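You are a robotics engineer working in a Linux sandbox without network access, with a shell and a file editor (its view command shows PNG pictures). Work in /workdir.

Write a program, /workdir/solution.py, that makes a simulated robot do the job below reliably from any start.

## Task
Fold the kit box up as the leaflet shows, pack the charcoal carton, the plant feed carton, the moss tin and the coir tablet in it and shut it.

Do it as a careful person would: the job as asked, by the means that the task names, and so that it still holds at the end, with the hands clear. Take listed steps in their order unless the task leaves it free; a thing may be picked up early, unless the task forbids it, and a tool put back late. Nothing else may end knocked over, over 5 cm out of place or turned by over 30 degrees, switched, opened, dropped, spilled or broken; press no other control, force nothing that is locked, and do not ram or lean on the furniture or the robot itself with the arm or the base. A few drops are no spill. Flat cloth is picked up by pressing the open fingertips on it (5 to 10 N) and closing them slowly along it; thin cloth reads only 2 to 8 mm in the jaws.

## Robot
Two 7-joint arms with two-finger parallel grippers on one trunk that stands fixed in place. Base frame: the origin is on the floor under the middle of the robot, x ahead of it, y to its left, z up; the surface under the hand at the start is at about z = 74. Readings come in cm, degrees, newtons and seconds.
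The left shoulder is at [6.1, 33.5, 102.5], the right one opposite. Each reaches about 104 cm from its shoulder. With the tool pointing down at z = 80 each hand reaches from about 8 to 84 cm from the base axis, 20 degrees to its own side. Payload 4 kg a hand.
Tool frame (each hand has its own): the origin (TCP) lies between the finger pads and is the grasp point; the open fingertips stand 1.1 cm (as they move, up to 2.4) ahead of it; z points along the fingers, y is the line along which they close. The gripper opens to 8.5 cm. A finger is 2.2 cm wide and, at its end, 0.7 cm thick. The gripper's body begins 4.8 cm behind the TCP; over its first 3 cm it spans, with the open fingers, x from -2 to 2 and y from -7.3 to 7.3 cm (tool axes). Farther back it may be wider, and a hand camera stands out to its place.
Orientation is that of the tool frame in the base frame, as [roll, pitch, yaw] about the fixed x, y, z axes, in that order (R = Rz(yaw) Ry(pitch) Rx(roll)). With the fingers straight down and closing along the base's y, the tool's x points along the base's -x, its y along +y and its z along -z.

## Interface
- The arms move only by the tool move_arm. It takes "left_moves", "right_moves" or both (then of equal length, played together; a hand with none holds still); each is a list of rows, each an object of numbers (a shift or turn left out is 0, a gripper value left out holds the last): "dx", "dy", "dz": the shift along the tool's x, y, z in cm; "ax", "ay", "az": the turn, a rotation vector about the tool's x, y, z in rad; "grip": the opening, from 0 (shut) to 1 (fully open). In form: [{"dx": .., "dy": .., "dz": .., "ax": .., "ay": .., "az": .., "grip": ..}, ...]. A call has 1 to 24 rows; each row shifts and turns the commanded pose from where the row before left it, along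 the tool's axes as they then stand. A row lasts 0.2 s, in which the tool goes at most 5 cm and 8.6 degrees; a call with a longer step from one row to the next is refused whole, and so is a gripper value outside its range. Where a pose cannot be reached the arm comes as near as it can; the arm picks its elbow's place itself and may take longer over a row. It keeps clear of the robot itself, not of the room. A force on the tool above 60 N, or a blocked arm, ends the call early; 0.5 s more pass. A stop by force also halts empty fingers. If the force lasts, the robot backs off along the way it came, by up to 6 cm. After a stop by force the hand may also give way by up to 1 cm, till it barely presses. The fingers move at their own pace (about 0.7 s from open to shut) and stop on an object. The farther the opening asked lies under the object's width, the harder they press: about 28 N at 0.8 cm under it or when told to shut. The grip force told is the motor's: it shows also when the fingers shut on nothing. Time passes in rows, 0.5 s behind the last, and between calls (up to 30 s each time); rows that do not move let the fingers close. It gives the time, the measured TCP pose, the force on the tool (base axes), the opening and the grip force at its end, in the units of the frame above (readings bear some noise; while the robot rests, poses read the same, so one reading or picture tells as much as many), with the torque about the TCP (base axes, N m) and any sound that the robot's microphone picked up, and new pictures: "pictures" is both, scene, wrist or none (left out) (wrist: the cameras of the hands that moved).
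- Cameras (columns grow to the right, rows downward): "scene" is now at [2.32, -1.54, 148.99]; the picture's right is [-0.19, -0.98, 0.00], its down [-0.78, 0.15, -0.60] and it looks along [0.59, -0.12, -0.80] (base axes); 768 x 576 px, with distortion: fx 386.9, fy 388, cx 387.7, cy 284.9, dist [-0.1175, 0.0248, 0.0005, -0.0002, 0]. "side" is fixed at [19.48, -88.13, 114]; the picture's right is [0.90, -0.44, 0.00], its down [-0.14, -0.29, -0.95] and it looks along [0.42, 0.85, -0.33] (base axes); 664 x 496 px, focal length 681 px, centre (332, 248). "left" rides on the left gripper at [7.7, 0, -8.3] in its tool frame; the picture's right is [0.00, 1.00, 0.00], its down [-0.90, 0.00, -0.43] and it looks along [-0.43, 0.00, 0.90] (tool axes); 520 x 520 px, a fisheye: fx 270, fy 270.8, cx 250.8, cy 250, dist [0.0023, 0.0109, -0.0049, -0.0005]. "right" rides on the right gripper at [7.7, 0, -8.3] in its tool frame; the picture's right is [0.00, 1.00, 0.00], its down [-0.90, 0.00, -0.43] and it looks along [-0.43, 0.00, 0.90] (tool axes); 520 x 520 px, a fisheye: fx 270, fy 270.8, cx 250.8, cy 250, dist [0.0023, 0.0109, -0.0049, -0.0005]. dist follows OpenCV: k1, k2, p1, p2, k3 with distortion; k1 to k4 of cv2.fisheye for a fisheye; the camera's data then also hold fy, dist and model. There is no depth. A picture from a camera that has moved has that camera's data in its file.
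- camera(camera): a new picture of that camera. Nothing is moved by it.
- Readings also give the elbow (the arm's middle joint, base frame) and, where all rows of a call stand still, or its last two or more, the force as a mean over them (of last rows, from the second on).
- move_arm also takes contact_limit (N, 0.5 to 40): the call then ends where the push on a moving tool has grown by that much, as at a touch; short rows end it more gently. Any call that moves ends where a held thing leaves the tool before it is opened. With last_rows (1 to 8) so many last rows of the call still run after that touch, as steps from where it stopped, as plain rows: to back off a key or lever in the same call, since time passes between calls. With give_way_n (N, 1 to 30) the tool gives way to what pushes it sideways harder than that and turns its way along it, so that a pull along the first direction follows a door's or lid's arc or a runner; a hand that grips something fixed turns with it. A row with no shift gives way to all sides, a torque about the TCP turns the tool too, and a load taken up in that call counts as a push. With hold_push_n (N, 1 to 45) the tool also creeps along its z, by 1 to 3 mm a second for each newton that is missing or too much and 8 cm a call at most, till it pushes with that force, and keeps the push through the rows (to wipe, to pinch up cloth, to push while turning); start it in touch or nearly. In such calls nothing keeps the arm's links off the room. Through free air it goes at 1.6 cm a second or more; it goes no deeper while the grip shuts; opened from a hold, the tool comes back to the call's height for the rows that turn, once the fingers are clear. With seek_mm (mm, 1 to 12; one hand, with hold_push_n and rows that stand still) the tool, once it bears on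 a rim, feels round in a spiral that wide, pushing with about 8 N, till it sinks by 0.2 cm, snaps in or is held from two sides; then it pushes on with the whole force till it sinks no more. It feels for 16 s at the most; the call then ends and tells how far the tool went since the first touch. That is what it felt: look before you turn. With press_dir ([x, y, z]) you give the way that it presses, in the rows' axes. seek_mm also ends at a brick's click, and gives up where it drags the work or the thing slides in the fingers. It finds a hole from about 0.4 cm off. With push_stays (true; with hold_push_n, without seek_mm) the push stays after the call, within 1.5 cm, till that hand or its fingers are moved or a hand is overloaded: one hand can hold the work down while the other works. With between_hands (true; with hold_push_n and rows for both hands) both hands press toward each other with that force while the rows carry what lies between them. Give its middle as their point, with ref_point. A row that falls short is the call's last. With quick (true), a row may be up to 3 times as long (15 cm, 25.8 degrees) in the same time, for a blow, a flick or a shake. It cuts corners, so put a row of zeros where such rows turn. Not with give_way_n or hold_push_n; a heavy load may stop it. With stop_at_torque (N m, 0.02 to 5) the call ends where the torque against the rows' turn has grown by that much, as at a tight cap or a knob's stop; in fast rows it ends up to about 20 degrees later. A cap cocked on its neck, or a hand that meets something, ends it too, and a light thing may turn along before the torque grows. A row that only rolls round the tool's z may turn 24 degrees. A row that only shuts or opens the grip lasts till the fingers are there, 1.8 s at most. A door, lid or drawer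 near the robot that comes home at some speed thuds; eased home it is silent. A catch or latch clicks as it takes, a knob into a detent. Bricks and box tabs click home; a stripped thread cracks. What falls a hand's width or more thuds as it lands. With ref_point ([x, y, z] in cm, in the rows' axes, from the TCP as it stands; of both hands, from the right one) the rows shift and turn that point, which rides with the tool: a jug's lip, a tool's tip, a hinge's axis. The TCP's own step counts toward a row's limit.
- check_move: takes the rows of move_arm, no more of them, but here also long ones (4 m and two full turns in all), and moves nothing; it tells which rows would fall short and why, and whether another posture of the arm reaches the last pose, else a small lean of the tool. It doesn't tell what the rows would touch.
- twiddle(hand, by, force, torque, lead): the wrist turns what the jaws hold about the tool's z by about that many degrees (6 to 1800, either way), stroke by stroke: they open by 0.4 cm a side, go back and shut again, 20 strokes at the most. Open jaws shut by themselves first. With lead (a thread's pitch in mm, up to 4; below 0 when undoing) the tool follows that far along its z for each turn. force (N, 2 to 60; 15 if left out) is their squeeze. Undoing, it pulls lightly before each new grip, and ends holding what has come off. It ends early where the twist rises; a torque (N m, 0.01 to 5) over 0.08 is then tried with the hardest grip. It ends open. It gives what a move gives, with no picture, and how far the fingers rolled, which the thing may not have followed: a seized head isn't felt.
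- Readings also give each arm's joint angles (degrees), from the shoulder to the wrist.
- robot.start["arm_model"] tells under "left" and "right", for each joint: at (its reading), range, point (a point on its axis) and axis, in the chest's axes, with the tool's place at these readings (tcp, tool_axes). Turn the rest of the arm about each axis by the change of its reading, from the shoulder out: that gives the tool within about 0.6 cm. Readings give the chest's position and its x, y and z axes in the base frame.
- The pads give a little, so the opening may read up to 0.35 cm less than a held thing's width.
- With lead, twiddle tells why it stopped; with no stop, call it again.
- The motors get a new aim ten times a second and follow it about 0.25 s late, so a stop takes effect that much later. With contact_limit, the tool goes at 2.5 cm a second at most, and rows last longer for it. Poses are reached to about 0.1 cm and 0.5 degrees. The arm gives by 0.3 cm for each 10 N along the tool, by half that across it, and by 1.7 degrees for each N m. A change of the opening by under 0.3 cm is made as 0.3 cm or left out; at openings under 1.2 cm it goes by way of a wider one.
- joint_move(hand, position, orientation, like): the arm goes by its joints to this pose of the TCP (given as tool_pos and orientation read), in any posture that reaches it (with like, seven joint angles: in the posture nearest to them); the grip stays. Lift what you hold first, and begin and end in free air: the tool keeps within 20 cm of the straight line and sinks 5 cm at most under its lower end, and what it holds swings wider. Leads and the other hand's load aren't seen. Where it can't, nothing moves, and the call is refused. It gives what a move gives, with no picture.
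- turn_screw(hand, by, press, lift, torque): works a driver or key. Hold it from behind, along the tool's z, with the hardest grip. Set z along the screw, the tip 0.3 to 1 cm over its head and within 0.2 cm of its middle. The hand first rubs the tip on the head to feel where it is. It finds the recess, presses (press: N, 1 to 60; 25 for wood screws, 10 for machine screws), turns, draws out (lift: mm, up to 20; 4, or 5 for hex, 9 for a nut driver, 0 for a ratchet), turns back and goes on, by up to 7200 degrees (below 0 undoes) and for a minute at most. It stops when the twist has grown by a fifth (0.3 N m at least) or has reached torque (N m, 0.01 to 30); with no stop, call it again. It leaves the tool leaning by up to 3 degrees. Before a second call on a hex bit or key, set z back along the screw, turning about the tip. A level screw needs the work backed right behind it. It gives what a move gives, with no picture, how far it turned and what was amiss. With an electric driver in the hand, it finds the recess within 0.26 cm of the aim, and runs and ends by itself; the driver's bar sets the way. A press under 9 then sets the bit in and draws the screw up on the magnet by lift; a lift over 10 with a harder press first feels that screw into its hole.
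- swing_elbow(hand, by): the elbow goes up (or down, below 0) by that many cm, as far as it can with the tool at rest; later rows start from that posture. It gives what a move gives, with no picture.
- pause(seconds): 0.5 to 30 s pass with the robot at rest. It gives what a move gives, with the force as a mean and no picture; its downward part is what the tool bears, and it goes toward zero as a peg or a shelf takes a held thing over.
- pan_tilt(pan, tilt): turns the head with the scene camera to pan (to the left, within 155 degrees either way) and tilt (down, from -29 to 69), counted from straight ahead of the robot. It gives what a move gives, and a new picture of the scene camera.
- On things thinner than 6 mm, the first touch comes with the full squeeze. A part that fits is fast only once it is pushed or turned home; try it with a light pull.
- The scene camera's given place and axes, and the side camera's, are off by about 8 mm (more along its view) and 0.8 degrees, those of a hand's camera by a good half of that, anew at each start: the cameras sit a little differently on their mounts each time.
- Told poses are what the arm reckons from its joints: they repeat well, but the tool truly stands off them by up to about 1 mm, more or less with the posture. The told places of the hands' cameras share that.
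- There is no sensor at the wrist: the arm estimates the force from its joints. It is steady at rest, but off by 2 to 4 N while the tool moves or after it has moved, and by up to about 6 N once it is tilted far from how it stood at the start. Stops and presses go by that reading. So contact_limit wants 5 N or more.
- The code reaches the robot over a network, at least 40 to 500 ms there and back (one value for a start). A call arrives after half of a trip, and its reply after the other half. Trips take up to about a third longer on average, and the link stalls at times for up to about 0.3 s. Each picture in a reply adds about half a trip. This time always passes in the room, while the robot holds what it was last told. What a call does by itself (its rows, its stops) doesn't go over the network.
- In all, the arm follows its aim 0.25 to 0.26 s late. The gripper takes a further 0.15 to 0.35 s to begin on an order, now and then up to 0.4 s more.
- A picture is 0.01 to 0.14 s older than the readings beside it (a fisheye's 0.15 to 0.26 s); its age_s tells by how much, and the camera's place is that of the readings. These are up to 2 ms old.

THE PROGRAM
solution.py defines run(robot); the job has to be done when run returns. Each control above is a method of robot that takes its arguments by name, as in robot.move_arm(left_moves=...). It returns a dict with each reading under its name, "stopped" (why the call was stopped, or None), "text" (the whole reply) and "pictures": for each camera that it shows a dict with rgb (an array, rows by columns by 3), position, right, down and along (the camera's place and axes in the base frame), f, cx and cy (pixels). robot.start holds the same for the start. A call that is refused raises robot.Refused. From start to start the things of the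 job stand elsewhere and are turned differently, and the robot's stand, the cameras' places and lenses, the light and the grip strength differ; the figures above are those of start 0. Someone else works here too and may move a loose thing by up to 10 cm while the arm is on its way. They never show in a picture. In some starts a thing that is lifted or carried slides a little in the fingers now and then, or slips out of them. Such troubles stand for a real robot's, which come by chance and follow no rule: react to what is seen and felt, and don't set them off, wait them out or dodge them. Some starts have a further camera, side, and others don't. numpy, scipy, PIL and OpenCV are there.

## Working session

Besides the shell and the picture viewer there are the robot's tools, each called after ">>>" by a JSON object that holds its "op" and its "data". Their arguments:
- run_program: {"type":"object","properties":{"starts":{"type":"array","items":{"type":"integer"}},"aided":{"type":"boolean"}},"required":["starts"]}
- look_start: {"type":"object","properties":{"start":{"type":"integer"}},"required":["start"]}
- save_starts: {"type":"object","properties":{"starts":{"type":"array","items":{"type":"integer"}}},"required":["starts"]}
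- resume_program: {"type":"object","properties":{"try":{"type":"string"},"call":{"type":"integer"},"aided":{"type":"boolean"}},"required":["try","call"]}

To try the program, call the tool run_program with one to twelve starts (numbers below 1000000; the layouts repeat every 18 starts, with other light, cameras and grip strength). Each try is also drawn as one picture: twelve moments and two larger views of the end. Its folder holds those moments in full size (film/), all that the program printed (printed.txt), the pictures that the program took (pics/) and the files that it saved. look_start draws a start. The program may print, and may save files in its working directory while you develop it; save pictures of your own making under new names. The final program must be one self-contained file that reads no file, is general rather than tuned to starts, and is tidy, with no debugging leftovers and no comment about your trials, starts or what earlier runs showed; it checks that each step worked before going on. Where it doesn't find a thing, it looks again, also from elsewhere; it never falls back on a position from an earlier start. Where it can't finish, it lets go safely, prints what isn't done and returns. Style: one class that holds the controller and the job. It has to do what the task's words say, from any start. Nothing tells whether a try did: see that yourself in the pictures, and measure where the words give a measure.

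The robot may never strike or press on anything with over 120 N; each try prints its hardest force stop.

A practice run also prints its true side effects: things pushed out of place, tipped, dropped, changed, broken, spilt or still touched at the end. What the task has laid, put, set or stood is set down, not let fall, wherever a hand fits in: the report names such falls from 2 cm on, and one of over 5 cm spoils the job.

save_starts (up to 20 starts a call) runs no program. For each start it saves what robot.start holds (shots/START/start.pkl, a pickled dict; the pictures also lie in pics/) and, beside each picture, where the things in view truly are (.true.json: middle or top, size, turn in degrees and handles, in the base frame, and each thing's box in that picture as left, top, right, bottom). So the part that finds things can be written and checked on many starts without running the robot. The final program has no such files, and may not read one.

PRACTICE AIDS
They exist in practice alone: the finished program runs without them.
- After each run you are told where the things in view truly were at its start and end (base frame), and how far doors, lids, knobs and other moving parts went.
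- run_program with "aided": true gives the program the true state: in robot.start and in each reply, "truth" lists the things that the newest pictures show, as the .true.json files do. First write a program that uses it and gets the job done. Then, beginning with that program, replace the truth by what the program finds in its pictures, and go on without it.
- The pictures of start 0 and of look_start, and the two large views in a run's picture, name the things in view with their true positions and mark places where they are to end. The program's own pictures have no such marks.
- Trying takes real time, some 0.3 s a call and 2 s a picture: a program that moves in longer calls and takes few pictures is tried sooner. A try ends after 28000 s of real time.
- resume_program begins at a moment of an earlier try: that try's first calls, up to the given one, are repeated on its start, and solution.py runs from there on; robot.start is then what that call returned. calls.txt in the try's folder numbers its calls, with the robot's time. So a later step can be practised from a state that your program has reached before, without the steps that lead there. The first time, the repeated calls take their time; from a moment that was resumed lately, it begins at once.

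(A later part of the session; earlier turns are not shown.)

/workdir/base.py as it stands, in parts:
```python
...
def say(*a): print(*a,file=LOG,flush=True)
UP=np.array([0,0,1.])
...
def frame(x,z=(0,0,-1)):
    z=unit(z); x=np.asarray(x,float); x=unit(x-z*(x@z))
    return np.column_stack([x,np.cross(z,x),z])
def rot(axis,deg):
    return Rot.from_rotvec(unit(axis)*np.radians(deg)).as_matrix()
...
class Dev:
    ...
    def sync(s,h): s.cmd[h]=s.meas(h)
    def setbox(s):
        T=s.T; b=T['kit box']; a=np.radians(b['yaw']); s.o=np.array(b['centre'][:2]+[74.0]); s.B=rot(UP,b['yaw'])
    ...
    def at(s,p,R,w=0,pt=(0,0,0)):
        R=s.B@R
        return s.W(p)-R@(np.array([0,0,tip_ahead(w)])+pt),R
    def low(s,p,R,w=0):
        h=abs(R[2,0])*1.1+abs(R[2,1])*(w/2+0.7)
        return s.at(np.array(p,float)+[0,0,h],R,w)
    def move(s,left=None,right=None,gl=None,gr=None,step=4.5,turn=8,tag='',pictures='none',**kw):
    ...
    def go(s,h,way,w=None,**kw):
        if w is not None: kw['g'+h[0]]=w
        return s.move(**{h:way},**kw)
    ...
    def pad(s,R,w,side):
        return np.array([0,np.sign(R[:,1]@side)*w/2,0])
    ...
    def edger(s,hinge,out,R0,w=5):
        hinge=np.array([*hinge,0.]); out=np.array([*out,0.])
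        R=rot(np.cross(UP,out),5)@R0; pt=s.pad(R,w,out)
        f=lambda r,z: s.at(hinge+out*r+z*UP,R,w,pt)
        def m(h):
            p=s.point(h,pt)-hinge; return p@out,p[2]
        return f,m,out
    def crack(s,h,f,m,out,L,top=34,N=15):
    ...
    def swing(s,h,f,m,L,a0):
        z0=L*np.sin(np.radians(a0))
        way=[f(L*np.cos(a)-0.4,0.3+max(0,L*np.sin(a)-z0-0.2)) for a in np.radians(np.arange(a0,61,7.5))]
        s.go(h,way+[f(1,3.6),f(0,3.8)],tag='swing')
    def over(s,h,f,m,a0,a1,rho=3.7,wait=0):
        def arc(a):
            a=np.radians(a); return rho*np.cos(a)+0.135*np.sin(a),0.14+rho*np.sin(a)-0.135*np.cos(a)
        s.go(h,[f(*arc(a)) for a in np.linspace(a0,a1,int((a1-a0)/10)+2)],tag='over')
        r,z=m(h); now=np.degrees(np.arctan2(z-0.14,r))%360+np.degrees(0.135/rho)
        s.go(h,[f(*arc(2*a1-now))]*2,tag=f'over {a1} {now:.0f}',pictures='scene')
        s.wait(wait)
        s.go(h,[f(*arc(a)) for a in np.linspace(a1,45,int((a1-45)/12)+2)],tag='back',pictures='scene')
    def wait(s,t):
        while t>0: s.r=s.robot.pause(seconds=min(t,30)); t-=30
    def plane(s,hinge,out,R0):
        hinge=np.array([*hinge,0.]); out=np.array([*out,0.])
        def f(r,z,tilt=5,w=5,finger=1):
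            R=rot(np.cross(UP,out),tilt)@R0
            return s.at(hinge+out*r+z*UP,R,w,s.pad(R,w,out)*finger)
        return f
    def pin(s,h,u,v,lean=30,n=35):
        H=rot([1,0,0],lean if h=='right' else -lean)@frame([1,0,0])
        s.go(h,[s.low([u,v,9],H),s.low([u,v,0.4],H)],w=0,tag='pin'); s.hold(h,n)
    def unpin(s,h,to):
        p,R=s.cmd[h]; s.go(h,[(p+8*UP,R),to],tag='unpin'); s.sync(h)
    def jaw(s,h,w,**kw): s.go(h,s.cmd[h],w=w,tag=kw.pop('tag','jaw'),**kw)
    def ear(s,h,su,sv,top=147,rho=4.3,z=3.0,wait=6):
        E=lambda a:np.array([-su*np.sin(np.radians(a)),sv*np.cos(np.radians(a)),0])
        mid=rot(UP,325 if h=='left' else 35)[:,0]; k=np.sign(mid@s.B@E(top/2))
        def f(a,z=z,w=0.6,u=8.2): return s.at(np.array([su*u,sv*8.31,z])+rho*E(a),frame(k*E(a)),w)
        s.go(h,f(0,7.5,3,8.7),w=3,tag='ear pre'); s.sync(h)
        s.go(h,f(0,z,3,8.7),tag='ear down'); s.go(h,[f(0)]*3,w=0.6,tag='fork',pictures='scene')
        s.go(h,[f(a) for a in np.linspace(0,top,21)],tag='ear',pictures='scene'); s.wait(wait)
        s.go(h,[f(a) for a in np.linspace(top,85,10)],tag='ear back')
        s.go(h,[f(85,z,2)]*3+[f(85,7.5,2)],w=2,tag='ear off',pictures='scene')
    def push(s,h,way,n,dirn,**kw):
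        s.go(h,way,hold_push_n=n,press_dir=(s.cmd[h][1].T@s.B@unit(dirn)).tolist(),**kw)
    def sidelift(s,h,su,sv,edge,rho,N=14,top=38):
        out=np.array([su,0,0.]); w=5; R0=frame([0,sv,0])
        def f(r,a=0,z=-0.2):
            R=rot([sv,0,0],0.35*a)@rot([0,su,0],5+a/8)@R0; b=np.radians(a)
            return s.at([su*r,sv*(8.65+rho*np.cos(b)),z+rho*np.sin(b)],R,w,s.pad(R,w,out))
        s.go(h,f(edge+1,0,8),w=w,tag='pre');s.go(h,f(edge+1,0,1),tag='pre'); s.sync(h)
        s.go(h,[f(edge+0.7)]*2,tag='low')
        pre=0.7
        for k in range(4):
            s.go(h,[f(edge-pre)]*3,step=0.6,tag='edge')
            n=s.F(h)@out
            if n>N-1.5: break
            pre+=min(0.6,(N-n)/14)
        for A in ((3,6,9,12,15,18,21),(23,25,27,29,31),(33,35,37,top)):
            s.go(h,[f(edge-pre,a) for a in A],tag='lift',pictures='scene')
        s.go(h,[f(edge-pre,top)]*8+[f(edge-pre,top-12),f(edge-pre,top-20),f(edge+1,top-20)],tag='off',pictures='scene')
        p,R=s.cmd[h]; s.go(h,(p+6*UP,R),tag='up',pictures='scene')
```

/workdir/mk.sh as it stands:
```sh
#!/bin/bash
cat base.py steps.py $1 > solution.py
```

```bash
cd /workdir; ./lg 019 | sed -E 's/ LBE=82| RBE=85//g'
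```

```text
165s pre: Fl[-1, 0, 38] R [-6.42, -16.79, 8.24] w5.0 e0.07/0 Fr[-1, -1, -1]
166s pre: Fl[-1, 0, 38] R [-6.43, -16.76, 1.24] w5.0 e0.10/0 Fr[-2, 0, 0]
167s low: Fl[-1, 0, 37] R [-6.17, -16.86, 0.21] w5.0 e0.20/0 Fr[-3, -3, 5]
169s edge: Fl[-1, 0, 37] R [-5.16, -16.77, 0.22] w5.1 e0.50/1 Fr[-9, 0, 5]
170s edge: Fl[-1, 0, 37] R [-5.08, -16.75, 0.21] w5.2 e0.75/1 Fr[-13, -1, 6]
172s lift: Fl[0, -1, 37] R [-4.86, -16.44, 2.76] w5.1 e0.63/1 Fr[-8, -2, -3]
       FW=17 LFE=84 LS=81 RFE=85 RS=78 WT=2 box [0.1, 0.0, 0.1] y1.0 t0
173s lift: Fl[0, -1, 37] R [-4.38, -15.62, 4.41] w5.0 e0.05/0 Fr[0, 0, 0]
       FW=3 LFE=84 LS=81 RFE=85 RS=78 box [0.1, 0.0, 0.1] y1.0 t0
175s lift: Fl[0, -1, 37] R [-4.38, -15.06, 5.24] w5.0 e0.07/0 Fr[-2, 0, -1]
       FW=3 LFE=84 LS=81 RFE=85 RS=78 box [0.1, 0.0, 0.1] y1.0 t0
178s off: Fl[0, -1, 37] R [-6.45, -16.46, 2.65] w5.0 e0.08/0 Fr[-1, -1, -1]
       FW=3 LFE=84 LS=81 RFE=85 RS=78 box [0.1, 0.0, 0.1] y1.0 t0
179s up: Fl[0, -1, 37] R [-6.45, -16.42, 8.7] w5.0 e0.08/0 Fr[-2, -2, -2]
       FW=3 LFE=84 LS=81 RFE=85 RS=78 box [0.1, 0.0, 0.1] y1.0 t0
182s : Fl[0, -1, 37] R [-1.06, -18.9, 11.47] w5.0 e0.08/0 Fr[-2, -1, 2]
185s raise: Fl[0, -1, 38] R [-1.0, -6.71, 10.59] w5.0 e0.11/0 Fr[0, -5, 2]
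       FW=57 IW=26 LFE=84 LS=81 RFE=85 RS=78 WT=39 box [0.1, 0.1, 0.1] y1.0 t0
189s release: Fl[0, 0, 38] R [-1.03, -20.67, 6.73] w5.0 e0.05/0 Fr[0, -2, 2]
       FW=28 IW=11 LFE=84 LS=81 RFE=85 RS=78 WT=19 box [0.1, 0.1, 0.1] y1.0 t0
191s B up: Fl[0, -1, 37] R [-0.98, -10.69, 7.28] w5.5 e0.09/0 Fr[-2, -4, 2]
       FW=71 IW=17 LFE=85 LS=81 RFE=85 RS=78 WT=29 box [0.1, 0.1, 0.1] y1.0 t0
194s B over: Fl[0, -1, 37] R [-0.93, -6.76, 4.24] w5.6 e0.31/0 Fr[0, -4, 8]
       FW=88 IW=40 LFE=92 LS=81 RFE=96 RS=80 WT=44 box [0.1, 0.1, 0.1] y1.0 t0
195s V 105: Fl[0, -1, 37] R [-0.95, -6.9, 3.72] w4.8 e0.29/0 Fr[-1, -2, 3] STOP stopped in row 1 (right hand): the held thing left the tool; the commanded pose is now the
197s V 120: Fl[0, -1, 37] R [-0.95, -6.92, 3.26] w4.3 e0.23/1 Fr[-2, -2, 2] STOP stopped in row 1 (right hand): the held thing left the tool; the commanded pose is now th
198s V 135: Fl[0, -1, 37] R [-0.95, -7.1, 3.01] w3.6 e0.39/0 Fr[-3, -3, 8]
       FW=88 IW=96 LFE=89 LS=83 RFE=89 RS=83 WT=32 box [0.1, 0.1, 0.1] y1.0 t0
200s V 150: Fl[0, -1, 38] R [-0.96, -7.29, 2.83] w3.1 e0.54/0 Fr[-1, 0, 10]
201s V 165: Fl[0, -2, 37] R [-0.95, -7.51, 2.75] w2.6 e0.74/0 Fr[-1, 1, 11]
       FW=89 IW=110 LFE=90 LS=85 RFE=90 RS=85 WT=36 box [0.1, 0.1, 0.1] y1.0 t0
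201s V 180: Fl[0, -2, 37] R [-0.96, -7.73, 2.66] w2.2 e0.88/1 Fr[-2, 4, 11]
       FW=89 IW=113 LFE=90 LS=86 RFE=90 RS=86 WT=41 box [0.1, 0.1, 0.1] y1.0 t0
203s squeeze: Fl[0, -1, 37] R [-0.94, -8.18, 2.29] w1.2 e0.36/0 Fr[-2, -2, 7]
       FW=90 IW=123 LFE=90 LS=87 RFE=90 RS=87 WT=51 box [0.1, 0.1, 0.1] y1.0 t0
208s open: Fl[0, -1, 37] R [-1.0, -8.26, 2.4] w3.0 e0.37/1 Fr[-2, 1, 2]
       FW=89 IW=110 LFE=90 LS=88 RFE=90 RS=88 WT=48 box [0.1, 0.1, 0.1] y1.0 t0
209s up: Fl[0, -1, 38] R [-1.02, -8.29, 9.99] w3.0 e0.06/0 Fr[-2, -1, -1]
       FW=52 IW=70 LFE=84 LS=83 RFE=85 RS=80 WT=30 box [0.1, 0.1, 0.1] y1.0 t0
```

```bash
cd /workdir && ls runs/019_start9/pics | grep png | tail -12; cat runs/019_start9/calls.txt | tail -28 | tr '\n' ';'; python3 - <<'E'
from PIL import Image
import glob
fs=sorted(glob.glob('runs/019_start9/pics/*_right.png'))[-2:]
ims=[Image.open(f) for f in fs]
s=sorted(glob.glob('runs/019_start9/pics/*_scene.png'))[-3]
ims.append(Image.open(s).crop((250,200,510,460)).resize((520,520),Image.LANCZOS))
o=Image.new('RGB',(1560,520))
for i,m in enumerate(ims): o.paste(m,(520*i,0))
o.save('tmp/a.png')
E
```

```text
099_scene.png
101_scene.png
102_scene.png
103_scene.png
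106_scene.png
108_scene.png
109_scene.png
110_right.png
110_scene.png
112_scene.png
113_right.png
113_scene.png
61 160.0 s move_arm;62 162.1 s move_arm;63 165.2 s move_arm;64 166.1 s move_arm;65 167.1 s move_arm;66 168.7 s move_arm;67 169.8 s move_arm;68 171.8 s move_arm;69 173.4 s move_arm;70 174.8 s move_arm;71 177.6 s move_arm;72 178.7 s move_arm;73 181.9 s move_arm;74 185.0 s move_arm;75 187.6 s pause;76 189.3 s move_arm;77 191.1 s move_arm;78 193.7 s move_arm;79 195.0 s move_arm;80 196.7 s move_arm;81 198.3 s move_arm;82 199.7 s move_arm;83 200.6 s move_arm;84 201.4 s move_arm;85 202.8 s move_arm;86 205.5 s pause;87 208.1 s move_arm;88 209.2 s move_arm;
```

View /workdir/tmp/a.png

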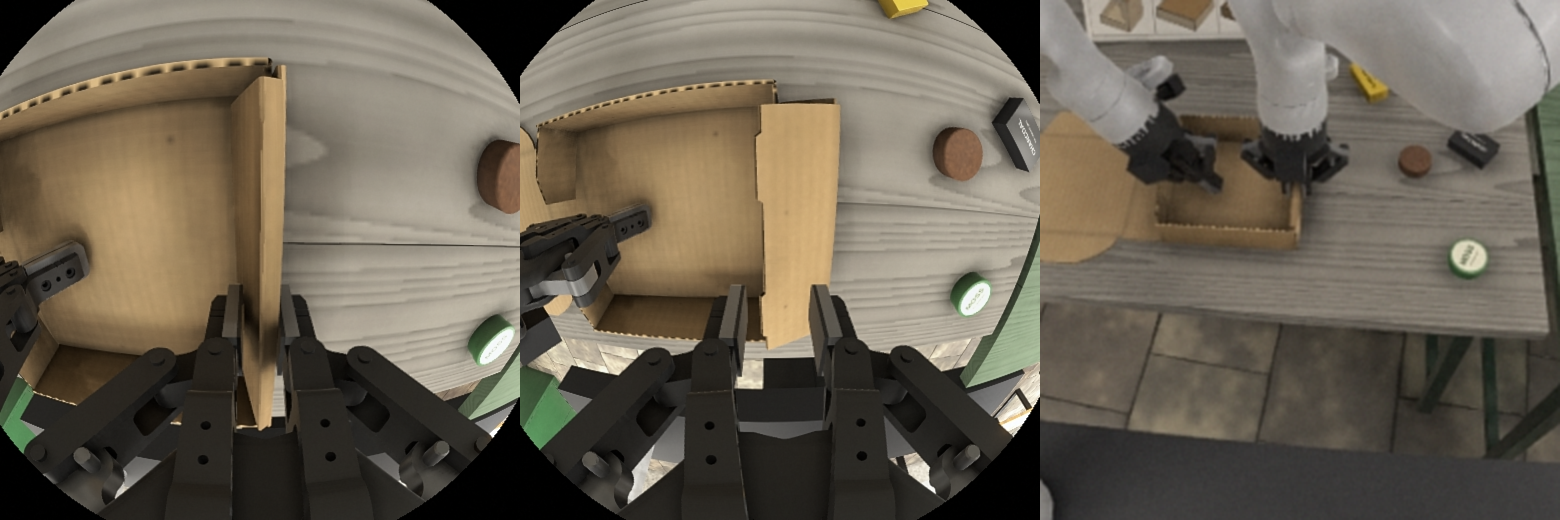

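```bash
cd /workdir && cat > e3.py <<'E'
def run(robot):
    d=Dev(robot); d.setbox(); h='right'; d.grip[h]=0; d.grip['left']=0
    p,R=d.cmd[h]
    for dz in (0.3,0.6,1.0,1.5):
        d.go(h,[(p-dz*UP,R)]*2,tag=f'down {dz}',pictures='scene')
    d.go(h,[d.cmd[h]]*4,w=1.6,tag='open',pictures='scene'); d.sync(h); p,R=d.cmd[h]
    d.go(h,[d.cmd[h]]*4,w=0,tag='squeeze',pictures='scene')
    d.go(h,[(p-1*UP,R)]*2,tag=f'down',pictures='both')
    d.go(h,[d.cmd[h]]*4,w=3,tag='open',pictures='both')
E
./mk.sh e3.py
```

```text
(no output)
```

>>> {"op": "resume_program", "data": {"try": "019_start9", "call": 85, "aided": true}}

```text
start 9: the program ran to its end; ended at 216 s after 8 calls; force stops 0; side effects: kit box is still touched; kit box inner is still touched; picture: runs/020_start9/film.png
truly, at the start (base frame, cm): kit box middle [48.0, 14.9, 74.1], turned 0.0 degrees; charcoal carton middle [57.2, -17.0, 75.0], turned 52.0 degrees; kit box inside top [48.0, 15.1, 74.3], turned 0.0 degrees; plant feed carton middle [67.8, -2.1, 75.0], turned 29.0 degrees; moss tin middle [39.6, -15.4, 75.0], turned -25.0 degrees; coir tablet middle [53.9, -8.9, 74.9], turned -6.0 degrees; kit box back wall middle [48.0, 26.1, 74.1], turned to -0.0 degrees (shut 90.0, open 0.0); kit box left back ear middle [37.3, 26.0, 74.1], turned to 0.0 degrees (shut 90.0, open 0.0); kit box right back ear middle [58.7, 26.1, 74.1], turned to 0.0 degrees (shut 90.0, open 0.0); kit box lid middle [47.9, 36.8, 74.1], turned to 0.0 degrees (shut 90.0, open 0.0); kit box left lid wing middle [38.3, 37.1, 74.1], turned to 0.0 degrees (shut 90.0, open 0.0); kit box right lid wing middle [57.6, 37.2, 74.1], turned to 0.0 degrees (shut 90.0, open 0.0); kit box left side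 middle [37.3, 14.8, 74.1], turned to -0.0 degrees (shut 90.0, open 0.0); kit box right side middle [58.7, 14.9, 74.1], turned to -0.0 degrees (shut 90.0, open 0.0); kit box inner wall middle [48.1, -2.1, 74.1], turned to -0.0 degrees (shut 90.0, open 0.0); kit box wall top middle [48.1, 0.8, 74.1], turned to -0.0 degrees (shut 90.0, open 0.0)
truly, at the end (base frame, cm): kit box middle [47.9, 14.7, 74.1], turned 1.0 degrees; charcoal carton middle [57.2, -17.0, 75.0], turned 52.0 degrees; kit box inside top [47.9, 14.8, 74.3], turned 1.0 degrees; plant feed carton middle [67.8, -2.1, 75.0], turned 29.0 degrees; moss tin middle [39.6, -15.4, 75.0], turned -25.0 degrees; coir tablet middle [53.9, -8.9, 74.9], turned -6.0 degrees; kit box wall top middle [48.0, 6.2, 79.5], turned to 49.7 degrees (shut 90.0, open 0.0); kit box inner wall middle [48.0, 7.4, 77.4], turned to 109.1 degrees (shut 90.0, open 0.0); kit box front wall middle [48.0, 6.0, 76.7], turned to 88.9 degrees (shut 90.0, open 0.0); kit box left front ear middle [42.7, 6.2, 76.8], turned to 89.5 degrees (shut 90.0, open 0.0); kit box right front ear middle [53.4, 6.4, 76.8], turned to 89.5 degrees (shut 90.0, open 0.0); kit box right back ear middle [53.1, 23.4, 76.8], turned to 84.6 degrees (shut 90.0, open 0.0); kit box left back ear middle [42.3, 23.3, 76.8], turned to 82.3 degrees (shut 90.0, open 0.0); kit box back wall middle [47.7, 25.9, 74.2], turned to 0.4 degrees (shut 90.0, open 0.0); kit box right side middle [56.1, 14.8, 76.7], turned to 87.7 degrees (shut 90.0, open 0.0); kit box left side middle [39.6, 14.5, 76.7], turned to 87.7 degrees (shut 90.0, open 0.0)
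truly, parts that move: kit box back wall turns from 90 (shut) to 0 (open) degrees: -0 at the start, -0 to 0.4 on the way, 0.4 at the end; kit box left back ear turns from 90 (shut) to 0 (open) degrees: 0 at the start, 0 to 82.3 on the way, 82.3 at the end; kit box right back ear turns from 90 (shut) to 0 (open) degrees: 0 at the start, 0 to 84.6 on the way, 84.6 at the end; kit box lid turns from 90 (shut) to 0 (open) degrees: 0 at the start, 0 to 0 on the way, 0 at the end; kit box left lid wing turns from 90 (shut) to 0 (open) degrees: 0 at the start, 0 to 0 on the way, 0 at the end; kit box right lid wing turns from 90 (shut) to 0 (open) degrees: 0 at the start, 0 to 0 on the way, 0 at the end; kit box left side turns from 90 (shut) to 0 (open) degrees: -0 at the start, -0 to 87.9 on the way, 87.7 at the end; kit box right side turns from 90 (shut) to 0 (open) degrees: -0 at the start, -0 to 87.8 on the way, 87.7 at the end
```

```bash
cd /workdir; ./lg 020 . 400 | sed -E 's/ LBE=82| RBE=85//g'
```

```text
204s down 0.3: Fl[0, -1, 37] R [-1.21, -8.35, 2.2] w0.9 e0.21/0 Fr[-3, -4, 11]
       FW=91 IW=122 LFE=90 LS=88 RFE=90 RS=88 WT=58 box [0.0, 0.0, 0.1] y1.0 t0
205s down 0.6: Fl[0, -1, 37] R [-1.21, -8.35, 2.19] w0.9 e0.49/0 Fr[-4, -4, 14]
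       FW=90 IW=121 LFE=90 LS=88 RFE=90 RS=88 WT=58 box [0.0, 0.0, 0.1] y1.0 t0
206s down 1.0: Fl[0, -1, 37] R [-1.2, -8.35, 2.18] w0.9 e0.88/0 Fr[-6, -6, 22]
       FW=90 IW=120 LFE=90 LS=88 RFE=90 RS=88 WT=59 box [0.0, 0.0, 0.1] y1.0 t0
207s down 1.5: Fl[1, -1, 37] R [-1.2, -8.34, 2.17] w0.9 e1.37/0 Fr[-9, -9, 31]
       FW=90 IW=120 LFE=90 LS=88 RFE=90 RS=88 WT=60 box [0.0, 0.0, 0.1] y1.0 t0
210s open: Fl[0, -1, 38] R [-1.2, -8.24, 2.3] w1.6 e1.49/1 Fr[-1, 2, 0]
       FW=90 IW=116 LFE=90 LS=88 RFE=90 RS=88 WT=53 box [0.0, 0.0, 0.1] y1.0 t0
212s squeeze: Fl[0, -1, 37] R [-1.2, -8.36, 2.19] w0.9 e0.15/0 Fr[-4, 0, -1]
       FW=90 IW=122 LFE=90 LS=88 RFE=90 RS=88 WT=58 box [0.0, 0.0, 0.1] y1.0 t0
213s down: Fl[1, -1, 36] R [-1.19, -8.35, 2.15] w0.9 e0.87/0 Fr[-16, -12, 45]
       FW=90 IW=120 LFE=90 LS=88 RFE=90 RS=88 WT=60 box [0.0, 0.0, 0.1] y1.0 t0
216s open: Fl[0, -1, 37] R [-1.2, -8.33, 2.34] w3.0 e0.97/0 Fr[-1, 1, 1]
       FW=89 IW=109 LFE=90 LS=88 RFE=90 RS=88 WT=50 box [0.0, 0.0, 0.1] y1.0 t0
```

```bash
cd /workdir
python3 - <<'E'
s=open('base.py').read()
i=s.index('    def sidelift(')
s=s[:i]+'''    def sidelift(s,h,su,sv,edge,rho,N=10,top=40):
        out=np.array([su,0,0.]); w=5; R0=frame([0,sv,0])
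        def f(r,a=0,z=-0.15):
            R=rot([sv,0,0],0.35*a)@rot([0,su,0],5+a/8)@R0; b=np.radians(a)
            return s.at([su*r,sv*(8.65+rho*np.cos(b)),z+rho*np.sin(b)],R,w,s.pad(R,w,out))
        s.go(h,f(edge+1,0,8),w=w,tag='pre');s.go(h,f(edge+1,0,1),tag='pre'); s.sync(h)
        r=edge+0.7
        s.go(h,[f(r)]*2,tag='low')
        s.push(h,[f(r)]*9,N,-out,tag='edge')
        for A in (np.linspace(2,21,10),np.linspace(23,top,9)):
            s.push(h,[f(r,a) for a in A],N,-out,tag='lift',pictures='scene')
        s.go(h,[f(r,top)]*6+[f(r,top-12),f(r,top-20),f(r+3,top-20)],tag='off',pictures='scene'); s.sync(h)
        p,R=s.cmd[h]; s.go(h,(p+6*UP,R),tag='up')
'''
s=s.replace("way+[f(1,3.6),f(0,3.8)]","way+[f(1,L-1.55),f(0,L-1.35)]")
i=s.index("        r,z=m(h); now="); j=s.index("        s.wait(wait)")
s=s[:i]+'''        c=a1
        for k in range(4):
            r,z=m(h); now=np.degrees(np.arctan2(z-0.14,r))%360+np.degrees(0.135/rho)
            if now>a1-1.5: break
            c+=min(12,1.5*(a1-now)); p=np.array(arc(a1)); n=np.array([-np.sin(np.radians(a1)),np.cos(np.radians(a1))])
            s.go(h,[f(*(p+n*np.radians(c-a1)*rho))]*2,tag=f'over {a1} {now:.0f}',pictures='scene')
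        say('   finger',round(now))
'''+s[j:]
s=s.replace("s.go(h,f(0,7.5,3,8.7),w=3,tag='ear pre'); s.sync(h)\n        s.go(h,f(0,z,3,8.7),tag='ear down'); s.go(h,[f(0)]*3,w=0.6,tag='fork',pictures='scene')",
"s.go(h,f(-12,7.5,5),w=5,tag='ear pre'); s.sync(h)\n        s.go(h,f(-12,z,5),tag='ear down'); s.go(h,[f(0)]*4,w=0.6,tag='fork',pictures='scene')")
s=s.replace("def pin(s,h,u,v,lean=30,n=35)","def pin(s,h,u,v,lean=30,n=38)")
s=s.replace("p,R=s.cmd[h]; s.go(h,[(p+8*UP,R),to],tag='unpin'); s.sync(h)","p,R=s.cmd[h]; s.go(h,(p+7*UP,R),tag='unpin'); s.sync(h); s.go(h,to)")
open('base.py','w').write(s)
E
cat > steps.py <<'E'
def sides(d,top):
    P0=frame([0,1,0]); w=5
    d.move(left=d.low([8,10,20],P0),gl=w,gr=0,tag='pre');d.move(left=d.low([12,4,10],P0))
    d.pin('right',0,-4)
    for sg in (1,-1):
        f,m,out=d.edger((8.14*sg,4),(sg,0),P0)
        d.crack('left',f,m,out,5.16)
        d.swing('left',f,m,5.16,12)
        d.over('left',f,m,60,top,wait=6)
        d.go('left',f(3,9))
def swap(d,h,u,v,**kw):
    o='left' if h=='right' else 'right'
    d.go(h,d.at([0,14 if h=='left' else -14,12],frame([1,0,0])),w=0)
    d.unpin(o,d.at([0,14 if o=='left' else -14,12],frame([1,0,0])))
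    d.setbox(); d.pin(h,u,v,**kw)
def ears(d,top):
    swap(d,'left',0,2)
    for su in (-1,1): d.ear('right',su,-1,top)
    swap(d,'right',0,-3,lean=25)
    for su in (1,-1): d.ear('left',su,1,top)
def front(d,rho):
    swap(d,'left',0,-0.5)
    h='right'; R0=frame([1,0,0]); L=10.8
    g=d.plane((-1,-8.65),(0,-1),R0)
    P=lambda r,a:(r*np.cos(np.radians(a)),0.14+r*np.sin(np.radians(a)))
    d.sidelift(h,-1,-1,7.8,9.4); d.setbox()
    d.go(h,[g(L+1.5,10,35)]); d.sync(h)
    d.go(h,[g(L+1.5,0.6,35),g(L-0.6,0.6,35)]+[g(*P(L-min(1.8,0.6+a/25),a),35) for a in range(10,100,10)],tag='raise',pictures='scene')
    d.wait(2)
    d.go(h,[g(*P(L-1.8,a),35) for a in range(80,40,-15)]+[g(L+3,5,45)],tag='release',pictures='scene'); d.sync(h)
    def B(b,rho=3.3):
        e=lambda a:np.array([np.cos(np.radians(a)),np.sin(np.radians(a))])
        return np.array([0,5.26])+0.68*e(90+b/2)+rho*e(90+b)+0.135*e(b)
    d.go(h,[g(L-1,7,45,5.5,-1)]+[g(*P(5.8+rho,a),45,5.5,-1) for a in range(46,91,11)],w=5.5,tag='B up',pictures='scene')
    d.go(h,[g(*B(b,rho+(3.3-rho)*b/90),45,5.5,-1) for b in range(0,91,10)],tag='B over',pictures='scene')
    A=np.array([0.2,1.96])
    for b in (105,120,135,150,165,180):
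        k=B(b)-A; w=np.linalg.norm(k)
        for _ in range(2):
            if not d.go(h,g(*A,np.degrees(np.arctan2(k[1],-k[0])),w,1),w=w,tag=f'V {b}',pictures='scene'): break
    d.go(h,[d.cmd[h]]*4,w=0,tag='squeeze',pictures='both')
    d.wait(2)
    d.go(h,[d.cmd[h]]*4,w=3,tag='open',pictures='scene')
    p,R=d.cmd[h]; d.go(h,(p+8*UP,R),tag='up',pictures='both')
E
cat > e3.py <<'E'
def run(robot):
    d=Dev(robot); d.setbox()
    rng=np.random.default_rng(int(robot.start['pictures']['scene']['f']*100))
    top=int(rng.integers(148,157)); rho=round(rng.uniform(2.2,3.3),1); say('PARAM',top,rho)
    sides(d,top); ears(d,147); front(d,rho)
E
./mk.sh e3.py
```

```text
(no output)
```

>>> {"op": "run_program", "data": {"starts": [9,27,45,17], "aided": true}}

```text
start 9: the program ran to its end; ended at 234 s after 100 calls; force stops 1, the hardest at 60 N; side effects: kit box is still touched; picture: runs/021_start9/film.png
truly, at the start (base frame, cm): kit box middle [48.0, 14.9, 74.1], turned 0.0 degrees; charcoal carton middle [57.2, -17.0, 75.0], turned 52.0 degrees; kit box inside top [48.0, 15.1, 74.3], turned 0.0 degrees; plant feed carton middle [67.8, -2.1, 75.0], turned 29.0 degrees; moss tin middle [39.6, -15.4, 75.0], turned -25.0 degrees; coir tablet middle [53.9, -8.9, 74.9], turned -6.0 degrees; kit box back wall middle [48.0, 26.1, 74.1], turned to -0.0 degrees (shut 90.0, open 0.0); kit box left back ear middle [37.3, 26.0, 74.1], turned to 0.0 degrees (shut 90.0, open 0.0); kit box right back ear middle [58.7, 26.1, 74.1], turned to 0.0 degrees (shut 90.0, open 0.0); kit box lid middle [47.9, 36.8, 74.1], turned to 0.0 degrees (shut 90.0, open 0.0); kit box left lid wing middle [38.3, 37.1, 74.1], turned to 0.0 degrees (shut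 90.0, open 0.0); kit box right lid wing middle [57.6, 37.2, 74.1], turned to 0.0 degrees (shut 90.0, open 0.0); kit box left side middle [37.3, 14.8, 74.1], turned to -0.0 degrees (shut 90.0, open 0.0); kit box right side middle [58.7, 14.9, 74.1], turned to -0.0 degrees (shut 90.0, open 0.0); kit box inner wall middle [48.1, -2.1, 74.1], turned to -0.0 degrees (shut 90.0, open 0.0); kit box wall top middle [48.1, 0.8, 74.1], turned to -0.0 degrees (shut 90.0, open 0.0)
truly, at the end (base frame, cm): kit box middle [47.4, 14.4, 74.1], turned 1.0 degrees; charcoal carton middle [57.2, -17.0, 75.0], turned 52.0 degrees; kit box inside top [47.4, 14.5, 74.3], turned 1.0 degrees; plant feed carton middle [67.8, -2.1, 75.0], turned 29.0 degrees; moss tin middle [39.6, -15.4, 75.0], turned -25.0 degrees; coir tablet middle [53.9, -8.9, 74.9], turned -6.0 degrees; kit box inner wall middle [47.5, 4.6, 80.3], turned to 36.1 degrees (shut 90.0, open 0.0); kit box right side middle [55.5, 14.5, 76.7], turned to 90.2 degrees (shut 90.0, open 0.0); kit box left side middle [39.2, 14.3, 76.7], turned to 90.2 degrees (shut 90.0, open 0.0); kit box wall top middle [47.5, 2.6, 78.4], turned to 55.8 degrees (shut 90.0, open 0.0); kit box right back ear middle [52.6, 23.0, 76.7], turned to 84.4 degrees (shut 90.0, open 0.0); kit box left back ear middle [42.0, 22.9, 76.7], turned to 84.5 degrees (shut 90.0, open 0.0); kit box front wall middle [47.5, 4.1, 76.1], turned to 50.3 degrees (shut 90.0, open 0.0); kit box left front ear middle [42.2, 5.9, 76.7], turned to 87.4 degrees (shut 90.0, open 0.0); kit box right front ear middle [52.7, 6.0, 76.7], turned to 87.4 degrees (shut 90.0, open 0.0); kit box back wall middle [47.2, 25.6, 74.1], turned to 0.0 degrees (shut 90.0, open 0.0)
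truly, parts that move: kit box back wall turns from 90 (shut) to 0 (open) degrees: -0 at the start, -0 to 0.2 on the way, 0 at the end; kit box left back ear turns from 90 (shut) to 0 (open) degrees: 0 at the start, -76.2 to 144.5 on the way, 84.5 at the end; kit box right back ear turns from 90 (shut) to 0 (open) degrees: 0 at the start, -74 to 144.7 on the way, 84.4 at the end; kit box lid turns from 90 (shut) to 0 (open) degrees: 0 at the start, -0.1 to 0 on the way, -0.1 at the end; kit box left lid wing turns from 90 (shut) to 0 (open) degrees: 0 at the start, 0 to 0.1 on the way, 0.1 at the end; kit box right lid wing turns from 90 (shut) to 0 (open) degrees: 0 at the start, 0 to 0 on the way, 0 at the end; kit box left side turns from 90 (shut) to 0 (open) degrees: -0 at the start, -0 to 160.2 on the way, 90.2 at the end; kit box right side turns from 90 (shut) to 0 (open) degrees: -0 at the start, -0 to 159.5 on the way, 90.2 at the end

start 27: the program ran to its end; ended at 253 s after 99 calls; force stops 0; side effects: kit box is still touched; picture: runs/021_start27/film.png
truly, at the start (base frame, cm): kit box middle [48.0, 14.9, 74.1], turned 0.0 degrees; charcoal carton middle [57.2, -17.0, 75.0], turned 52.0 degrees; kit box inside top [48.0, 15.1, 74.3], turned 0.0 degrees; plant feed carton middle [67.8, -2.1, 75.0], turned 29.0 degrees; moss tin middle [39.6, -15.4, 75.0], turned -25.0 degrees; coir tablet middle [53.9, -8.9, 74.9], turned -6.0 degrees; kit box right side middle [58.7, 14.9, 74.1], turned to -0.0 degrees (shut 90.0, open 0.0); kit box back wall middle [48.0, 26.1, 74.1], turned to -0.0 degrees (shut 90.0, open 0.0); kit box right back ear middle [58.7, 26.1, 74.1], turned to 0.0 degrees (shut 90.0, open 0.0); kit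 box front wall middle [48.1, 3.7, 74.1], turned to -0.0 degrees (shut 90.0, open 0.0); kit box left side middle [37.3, 14.8, 74.1], turned to -0.0 degrees (shut 90.0, open 0.0); kit box right front ear middle [58.8, 3.7, 74.1], turned to -0.0 degrees (shut 90.0, open 0.0); kit box left back ear middle [37.3, 26.0, 74.1], turned to 0.0 degrees (shut 90.0, open 0.0); kit box wall top middle [48.1, 0.8, 74.1], turned to -0.0 degrees (shut 90.0, open 0.0); kit box left front ear middle [37.4, 3.6, 74.1], turned to -0.0 degrees (shut 90.0, open 0.0); kit box lid middle [47.9, 36.8, 74.1], turned to 0.0 degrees (shut 90.0, open 0.0)
truly, at the end (base frame, cm): kit box middle [47.4, 14.2, 74.1], turned 0.0 degrees; charcoal carton middle [57.2, -17.0, 75.0], turned 52.0 degrees; kit box inside top [47.4, 14.4, 74.3], turned 0.0 degrees; plant feed carton middle [67.8, -2.1, 75.0], turned 29.0 degrees; moss tin middle [39.6, -15.4, 75.0], turned -25.0 degrees; coir tablet middle [53.9, -8.9, 74.9], turned -6.0 degrees; kit box inner wall middle [47.4, 4.6, 80.3], turned to 36.1 degrees (shut 90.0, open 0.0); kit box left side middle [39.2, 14.2, 76.7], turned to 90.2 degrees (shut 90.0, open 0.0); kit box right side middle [55.5, 14.2, 76.7], turned to 90.2 degrees (shut 90.0, open 0.0); kit box wall top middle [47.4, 2.5, 78.5], turned to 56.2 degrees (shut 90.0, open 0.0); kit box left back ear middle [42.1, 22.8, 76.7], turned to 84.6 degrees (shut 90.0, open 0.0); kit box right back ear middle [52.7, 22.8, 76.7], turned to 84.2 degrees (shut 90.0, open 0.0); kit box front wall middle [47.4, 4.0, 76.2], turned to 51.6 degrees (shut 90.0, open 0.0); kit box back wall middle [47.4, 25.4, 74.1], turned to 0.2 degrees (shut 90.0, open 0.0); kit box left front ear middle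 [42.2, 5.8, 76.7], turned to 87.5 degrees (shut 90.0, open 0.0); kit box right front ear middle [52.6, 5.8, 76.7], turned to 87.5 degrees (shut 90.0, open 0.0)
truly, parts that move: kit box right side turns from 90 (shut) to 0 (open) degrees: -0 at the start, -0 to 157.8 on the way, 90.2 at the end; kit box back wall turns from 90 (shut) to 0 (open) degrees: -0 at the start, -0 to 0.2 on the way, 0.2 at the end; kit box right back ear turns from 90 (shut) to 0 (open) degrees: 0 at the start, -67.9 to 143.4 on the way, 84.2 at the end; kit box front wall turns from 90 (shut) to 0 (open) degrees: -0 at the start, -0 to 90.8 on the way, 51.6 at the end; kit box left side turns from 90 (shut) to 0 (open) degrees: -0 at the start, -0 to 155.1 on the way, 90.2 at the end; kit box right front ear turns from 90 (shut) to 0 (open) degrees: -0 at the start, -67.9 to 143.5 on the way, 87.5 at the end; kit box left back ear turns from 90 (shut) to 0 (open) degrees: 0 at the start, -59.5 to 144.5 on the way, 84.6 at the end; kit box wall top turns from 90 (shut) to 0 (open) degrees: -0 at the start, -0 to 97.9 on the way, 56.2 at the end

start 45: the program ran to its end; ended at 270 s after 100 calls; force stops 0; side effects: kit box is still touched; picture: runs/021_start45/film.png
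truly, at the start (base frame, cm): kit box middle [48.0, 14.9, 74.1], turned 0.0 degrees; charcoal carton middle [57.2, -16.9, 75.0], turned 52.0 degrees; kit box inside top [48.0, 15.1, 74.3], turned 0.0 degrees; plant feed carton middle [67.8, -2.1, 75.0], turned 29.0 degrees; moss tin middle [39.7, -15.3, 75.0], turned -25.0 degrees; coir tablet middle [53.9, -8.8, 74.9], turned -6.0 degrees; kit box back wall middle [48.0, 26.1, 74.1], turned to -0.0 degrees (shut 90.0, open 0.0); kit box right back ear middle [58.7, 26.1, 74.1], turned to 0.0 degrees (shut 90.0, open 0.0); kit box left back ear middle [37.3, 26.0, 74.1], turned to 0.0 degrees (shut 90.0, open 0.0); kit box lid middle [47.9, 36.8, 74.1], turned to 0.0 degrees (shut 90.0, open 0.0); kit box right side middle [58.7, 15.0, 74.1], turned to -0.0 degrees (shut 90.0, open 0.0); kit box left side middle [37.3, 14.9, 74.1], turned to -0.0 degrees (shut 90.0, open 0.0); kit box right lid wing middle [57.6, 37.2, 74.1], turned to 0.0 degrees (shut 90.0, open 0.0); kit box left lid wing middle [38.2, 37.1, 74.1], turned to 0.0 degrees (shut 90.0, open 0.0); kit box front wall middle [48.1, 3.7, 74.1], turned to -0.0 degrees (shut 90.0, open 0.0); kit box inner wall middle [48.1, -2.1, 74.1], turned to -0.0 degrees (shut 90.0, open 0.0)
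truly, at the end (base frame, cm): kit box middle [47.6, 14.3, 74.1], turned 0.0 degrees; charcoal carton middle [57.2, -16.9, 75.0], turned 52.0 degrees; kit box inside top [47.6, 14.5, 74.3], turned 0.0 degrees; plant feed carton middle [67.8, -2.1, 75.0], turned 29.0 degrees; moss tin middle [39.7, -15.3, 75.0], turned -25.0 degrees; coir tablet middle [53.9, -8.8, 74.9], turned -6.0 degrees; kit box inner wall middle [47.6, 4.8, 79.9], turned to 70.0 degrees (shut 90.0, open 0.0); kit box left side middle [39.2, 14.3, 76.7], turned to 85.4 degrees (shut 90.0, open 0.0); kit box right side middle [55.9, 14.4, 76.7], turned to 87.1 degrees (shut 90.0, open 0.0); kit box wall top middle [47.6, 2.6, 78.5], turned to 33.4 degrees (shut 90.0, open 0.0); kit box right back ear middle [53.0, 23.0, 76.8], turned to 83.8 degrees (shut 90.0, open 0.0); kit box left back ear middle [42.1, 23.0, 76.9], turned to 83.8 degrees (shut 90.0, open 0.0); kit box front wall middle [47.6, 4.1, 76.2], turned to 52.4 degrees (shut 90.0, open 0.0); kit box left front ear middle [42.2, 5.7, 76.9], turned to 83.9 degrees (shut 90.0, open 0.0); kit box back wall middle [47.6, 25.6, 74.2], turned to 0.2 degrees (shut 90.0, open 0.0); kit box right front ear middle [53.0, 5.9, 76.8], turned to 86.7 degrees (shut 90.0, open 0.0)
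truly, parts that move: kit box back wall turns from 90 (shut) to 0 (open) degrees: -0 at the start, -0 to 0.2 on the way, 0.2 at the end; kit box right back ear turns from 90 (shut) to 0 (open) degrees: 0 at the start, -27.9 to 143.2 on the way, 83.8 at the end; kit box left back ear turns from 90 (shut) to 0 (open) degrees: 0 at the start, -22.2 to 142.5 on the way, 83.8 at the end; kit box lid turns from 90 (shut) to 0 (open) degrees: 0 at the start, -0.1 to 0 on the way, -0 at the end; kit box right side turns from 90 (shut) to 0 (open) degrees: -0 at the start, -0 to 146.7 on the way, 87.1 at the end; kit box left side turns from 90 (shut) to 0 (open) degrees: -0 at the start, -0 to 144.2 on the way, 85.4 at the end; kit box right lid wing turns from 90 (shut) to 0 (open) degrees: 0 at the start, 0 to 0 on the way, 0 at the end; kit box left lid wing turns from 90 (shut) to 0 (open) degrees: 0 at the start, 0 to 0.1 on the way, 0.1 at the end

start 17: the program ran to its end; ended at 249 s after 96 calls; force stops 1, the hardest at 60 N; side effects: kit box is still touched; kit box inner is still touched; picture: runs/021_start17/film.png
truly, at the start (base frame, cm): kit box middle [49.1, 15.1, 74.1], turned 8.0 degrees; charcoal carton middle [59.8, -13.7, 75.0], turned 36.0 degrees; kit box inside top [49.1, 15.3, 74.3], turned 8.0 degrees; plant feed carton middle [77.6, -6.1, 75.0], turned 6.0 degrees; moss tin middle [49.4, -11.2, 75.0], turned 169.0 degrees; coir tablet middle [69.0, -2.2, 74.9], turned 23.0 degrees; kit box back wall middle [47.5, 26.3, 74.1], turned to -0.0 degrees (shut 90.0, open 0.0); kit box right back ear middle [58.1, 27.7, 74.1], turned to 0.0 degrees (shut 90.0, open 0.0); kit box right side middle [59.7, 16.7,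 74.1], turned to -0.0 degrees (shut 90.0, open 0.0); kit box left back ear middle [36.9, 24.7, 74.1], turned to 0.0 degrees (shut 90.0, open 0.0); kit box inner wall middle [51.5, -1.6, 74.1], turned to -0.0 degrees (shut 90.0, open 0.0); kit box left side middle [38.5, 13.6, 74.1], turned to -0.0 degrees (shut 90.0, open 0.0); kit box lid middle [46.0, 36.9, 74.1], turned to 0.0 degrees (shut 90.0, open 0.0); kit box wall top middle [51.1, 1.2, 74.1], turned to -0.0 degrees (shut 90.0, open 0.0); kit box right lid wing middle [55.5, 38.6, 74.1], turned to 0.0 degrees (shut 90.0, open 0.0); kit box front wall middle [50.7, 4.0, 74.1], turned to -0.0 degrees (shut 90.0, open 0.0)
truly, at the end (base frame, cm): kit box middle [46.9, 14.6, 74.1], turned 11.0 degrees; charcoal carton middle [59.8, -13.7, 75.0], turned 36.0 degrees; kit box inside top [46.9, 14.7, 74.3], turned 11.0 degrees; plant feed carton middle [77.6, -6.1, 75.0], turned 6.0 degrees; moss tin middle [49.4, -11.2, 75.0], turned 169.0 degrees; coir tablet middle [69.0, -2.2, 74.9], turned 23.0 degrees; kit box inner wall middle [48.2, 8.0, 82.2], turned to 0.8 degrees (shut 90.0, open 0.0); kit box wall top middle [48.3, 7.3, 79.5], turned to 1.1 degrees (shut 90.0, open 0.0); kit box front wall middle [48.5, 6.6, 76.7], turned to 102.9 degrees (shut 90.0, open 0.0); kit box back wall middle [44.8, 25.6, 74.1], turned to 0.1 degrees (shut 90.0, open 0.0); kit box left side middle [36.4, 12.5, 74.2], turned to 0.3 degrees (shut 90.0, open 0.0); kit box right side middle [57.4, 16.6, 74.2], turned to 0.7 degrees (shut 90.0, open 0.0); kit box left back ear middle [34.3, 23.5, 74.2], turned to 0.2 degrees (shut 90.0, open 0.0); kit box right back ear middle [55.3, 27.6, 74.2], turned to 0.2 degrees (shut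 90.0, open 0.0); kit box left front ear middle [38.6, 1.5, 74.2], turned to 0.5 degrees (shut 90.0, open 0.0); kit box right front ear middle [59.6, 5.6, 74.2], turned to 0.0 degrees (shut 90.0, open 0.0)
truly, parts that move: kit box back wall turns from 90 (shut) to 0 (open) degrees: -0 at the start, -0 to 0.3 on the way, 0.1 at the end; kit box right back ear turns from 90 (shut) to 0 (open) degrees: 0 at the start, 0 to 0.3 on the way, 0.2 at the end; kit box right side turns from 90 (shut) to 0 (open) degrees: -0 at the start, -0 to 0.9 on the way, 0.7 at the end; kit box left back ear turns from 90 (shut) to 0 (open) degrees: 0 at the start, 0 to 0.2 on the way, 0.2 at the end; kit box inner wall turns from 90 (shut) to 0 (open) degrees: -0 at the start, -1.1 to 6 on the way, 0.8 at the end; kit box left side turns from 90 (shut) to 0 (open) degrees: -0 at the start, -1.3 to 0.3 on the way, 0.3 at the end; kit box lid turns from 90 (shut) to 0 (open) degrees: 0 at the start, 0 to 0 on the way, -0 at the end; kit box wall top turns from 90 (shut) to 0 (open) degrees: -0 at the start, -1.3 to 6.9 on the way, 1.1 at the end
```

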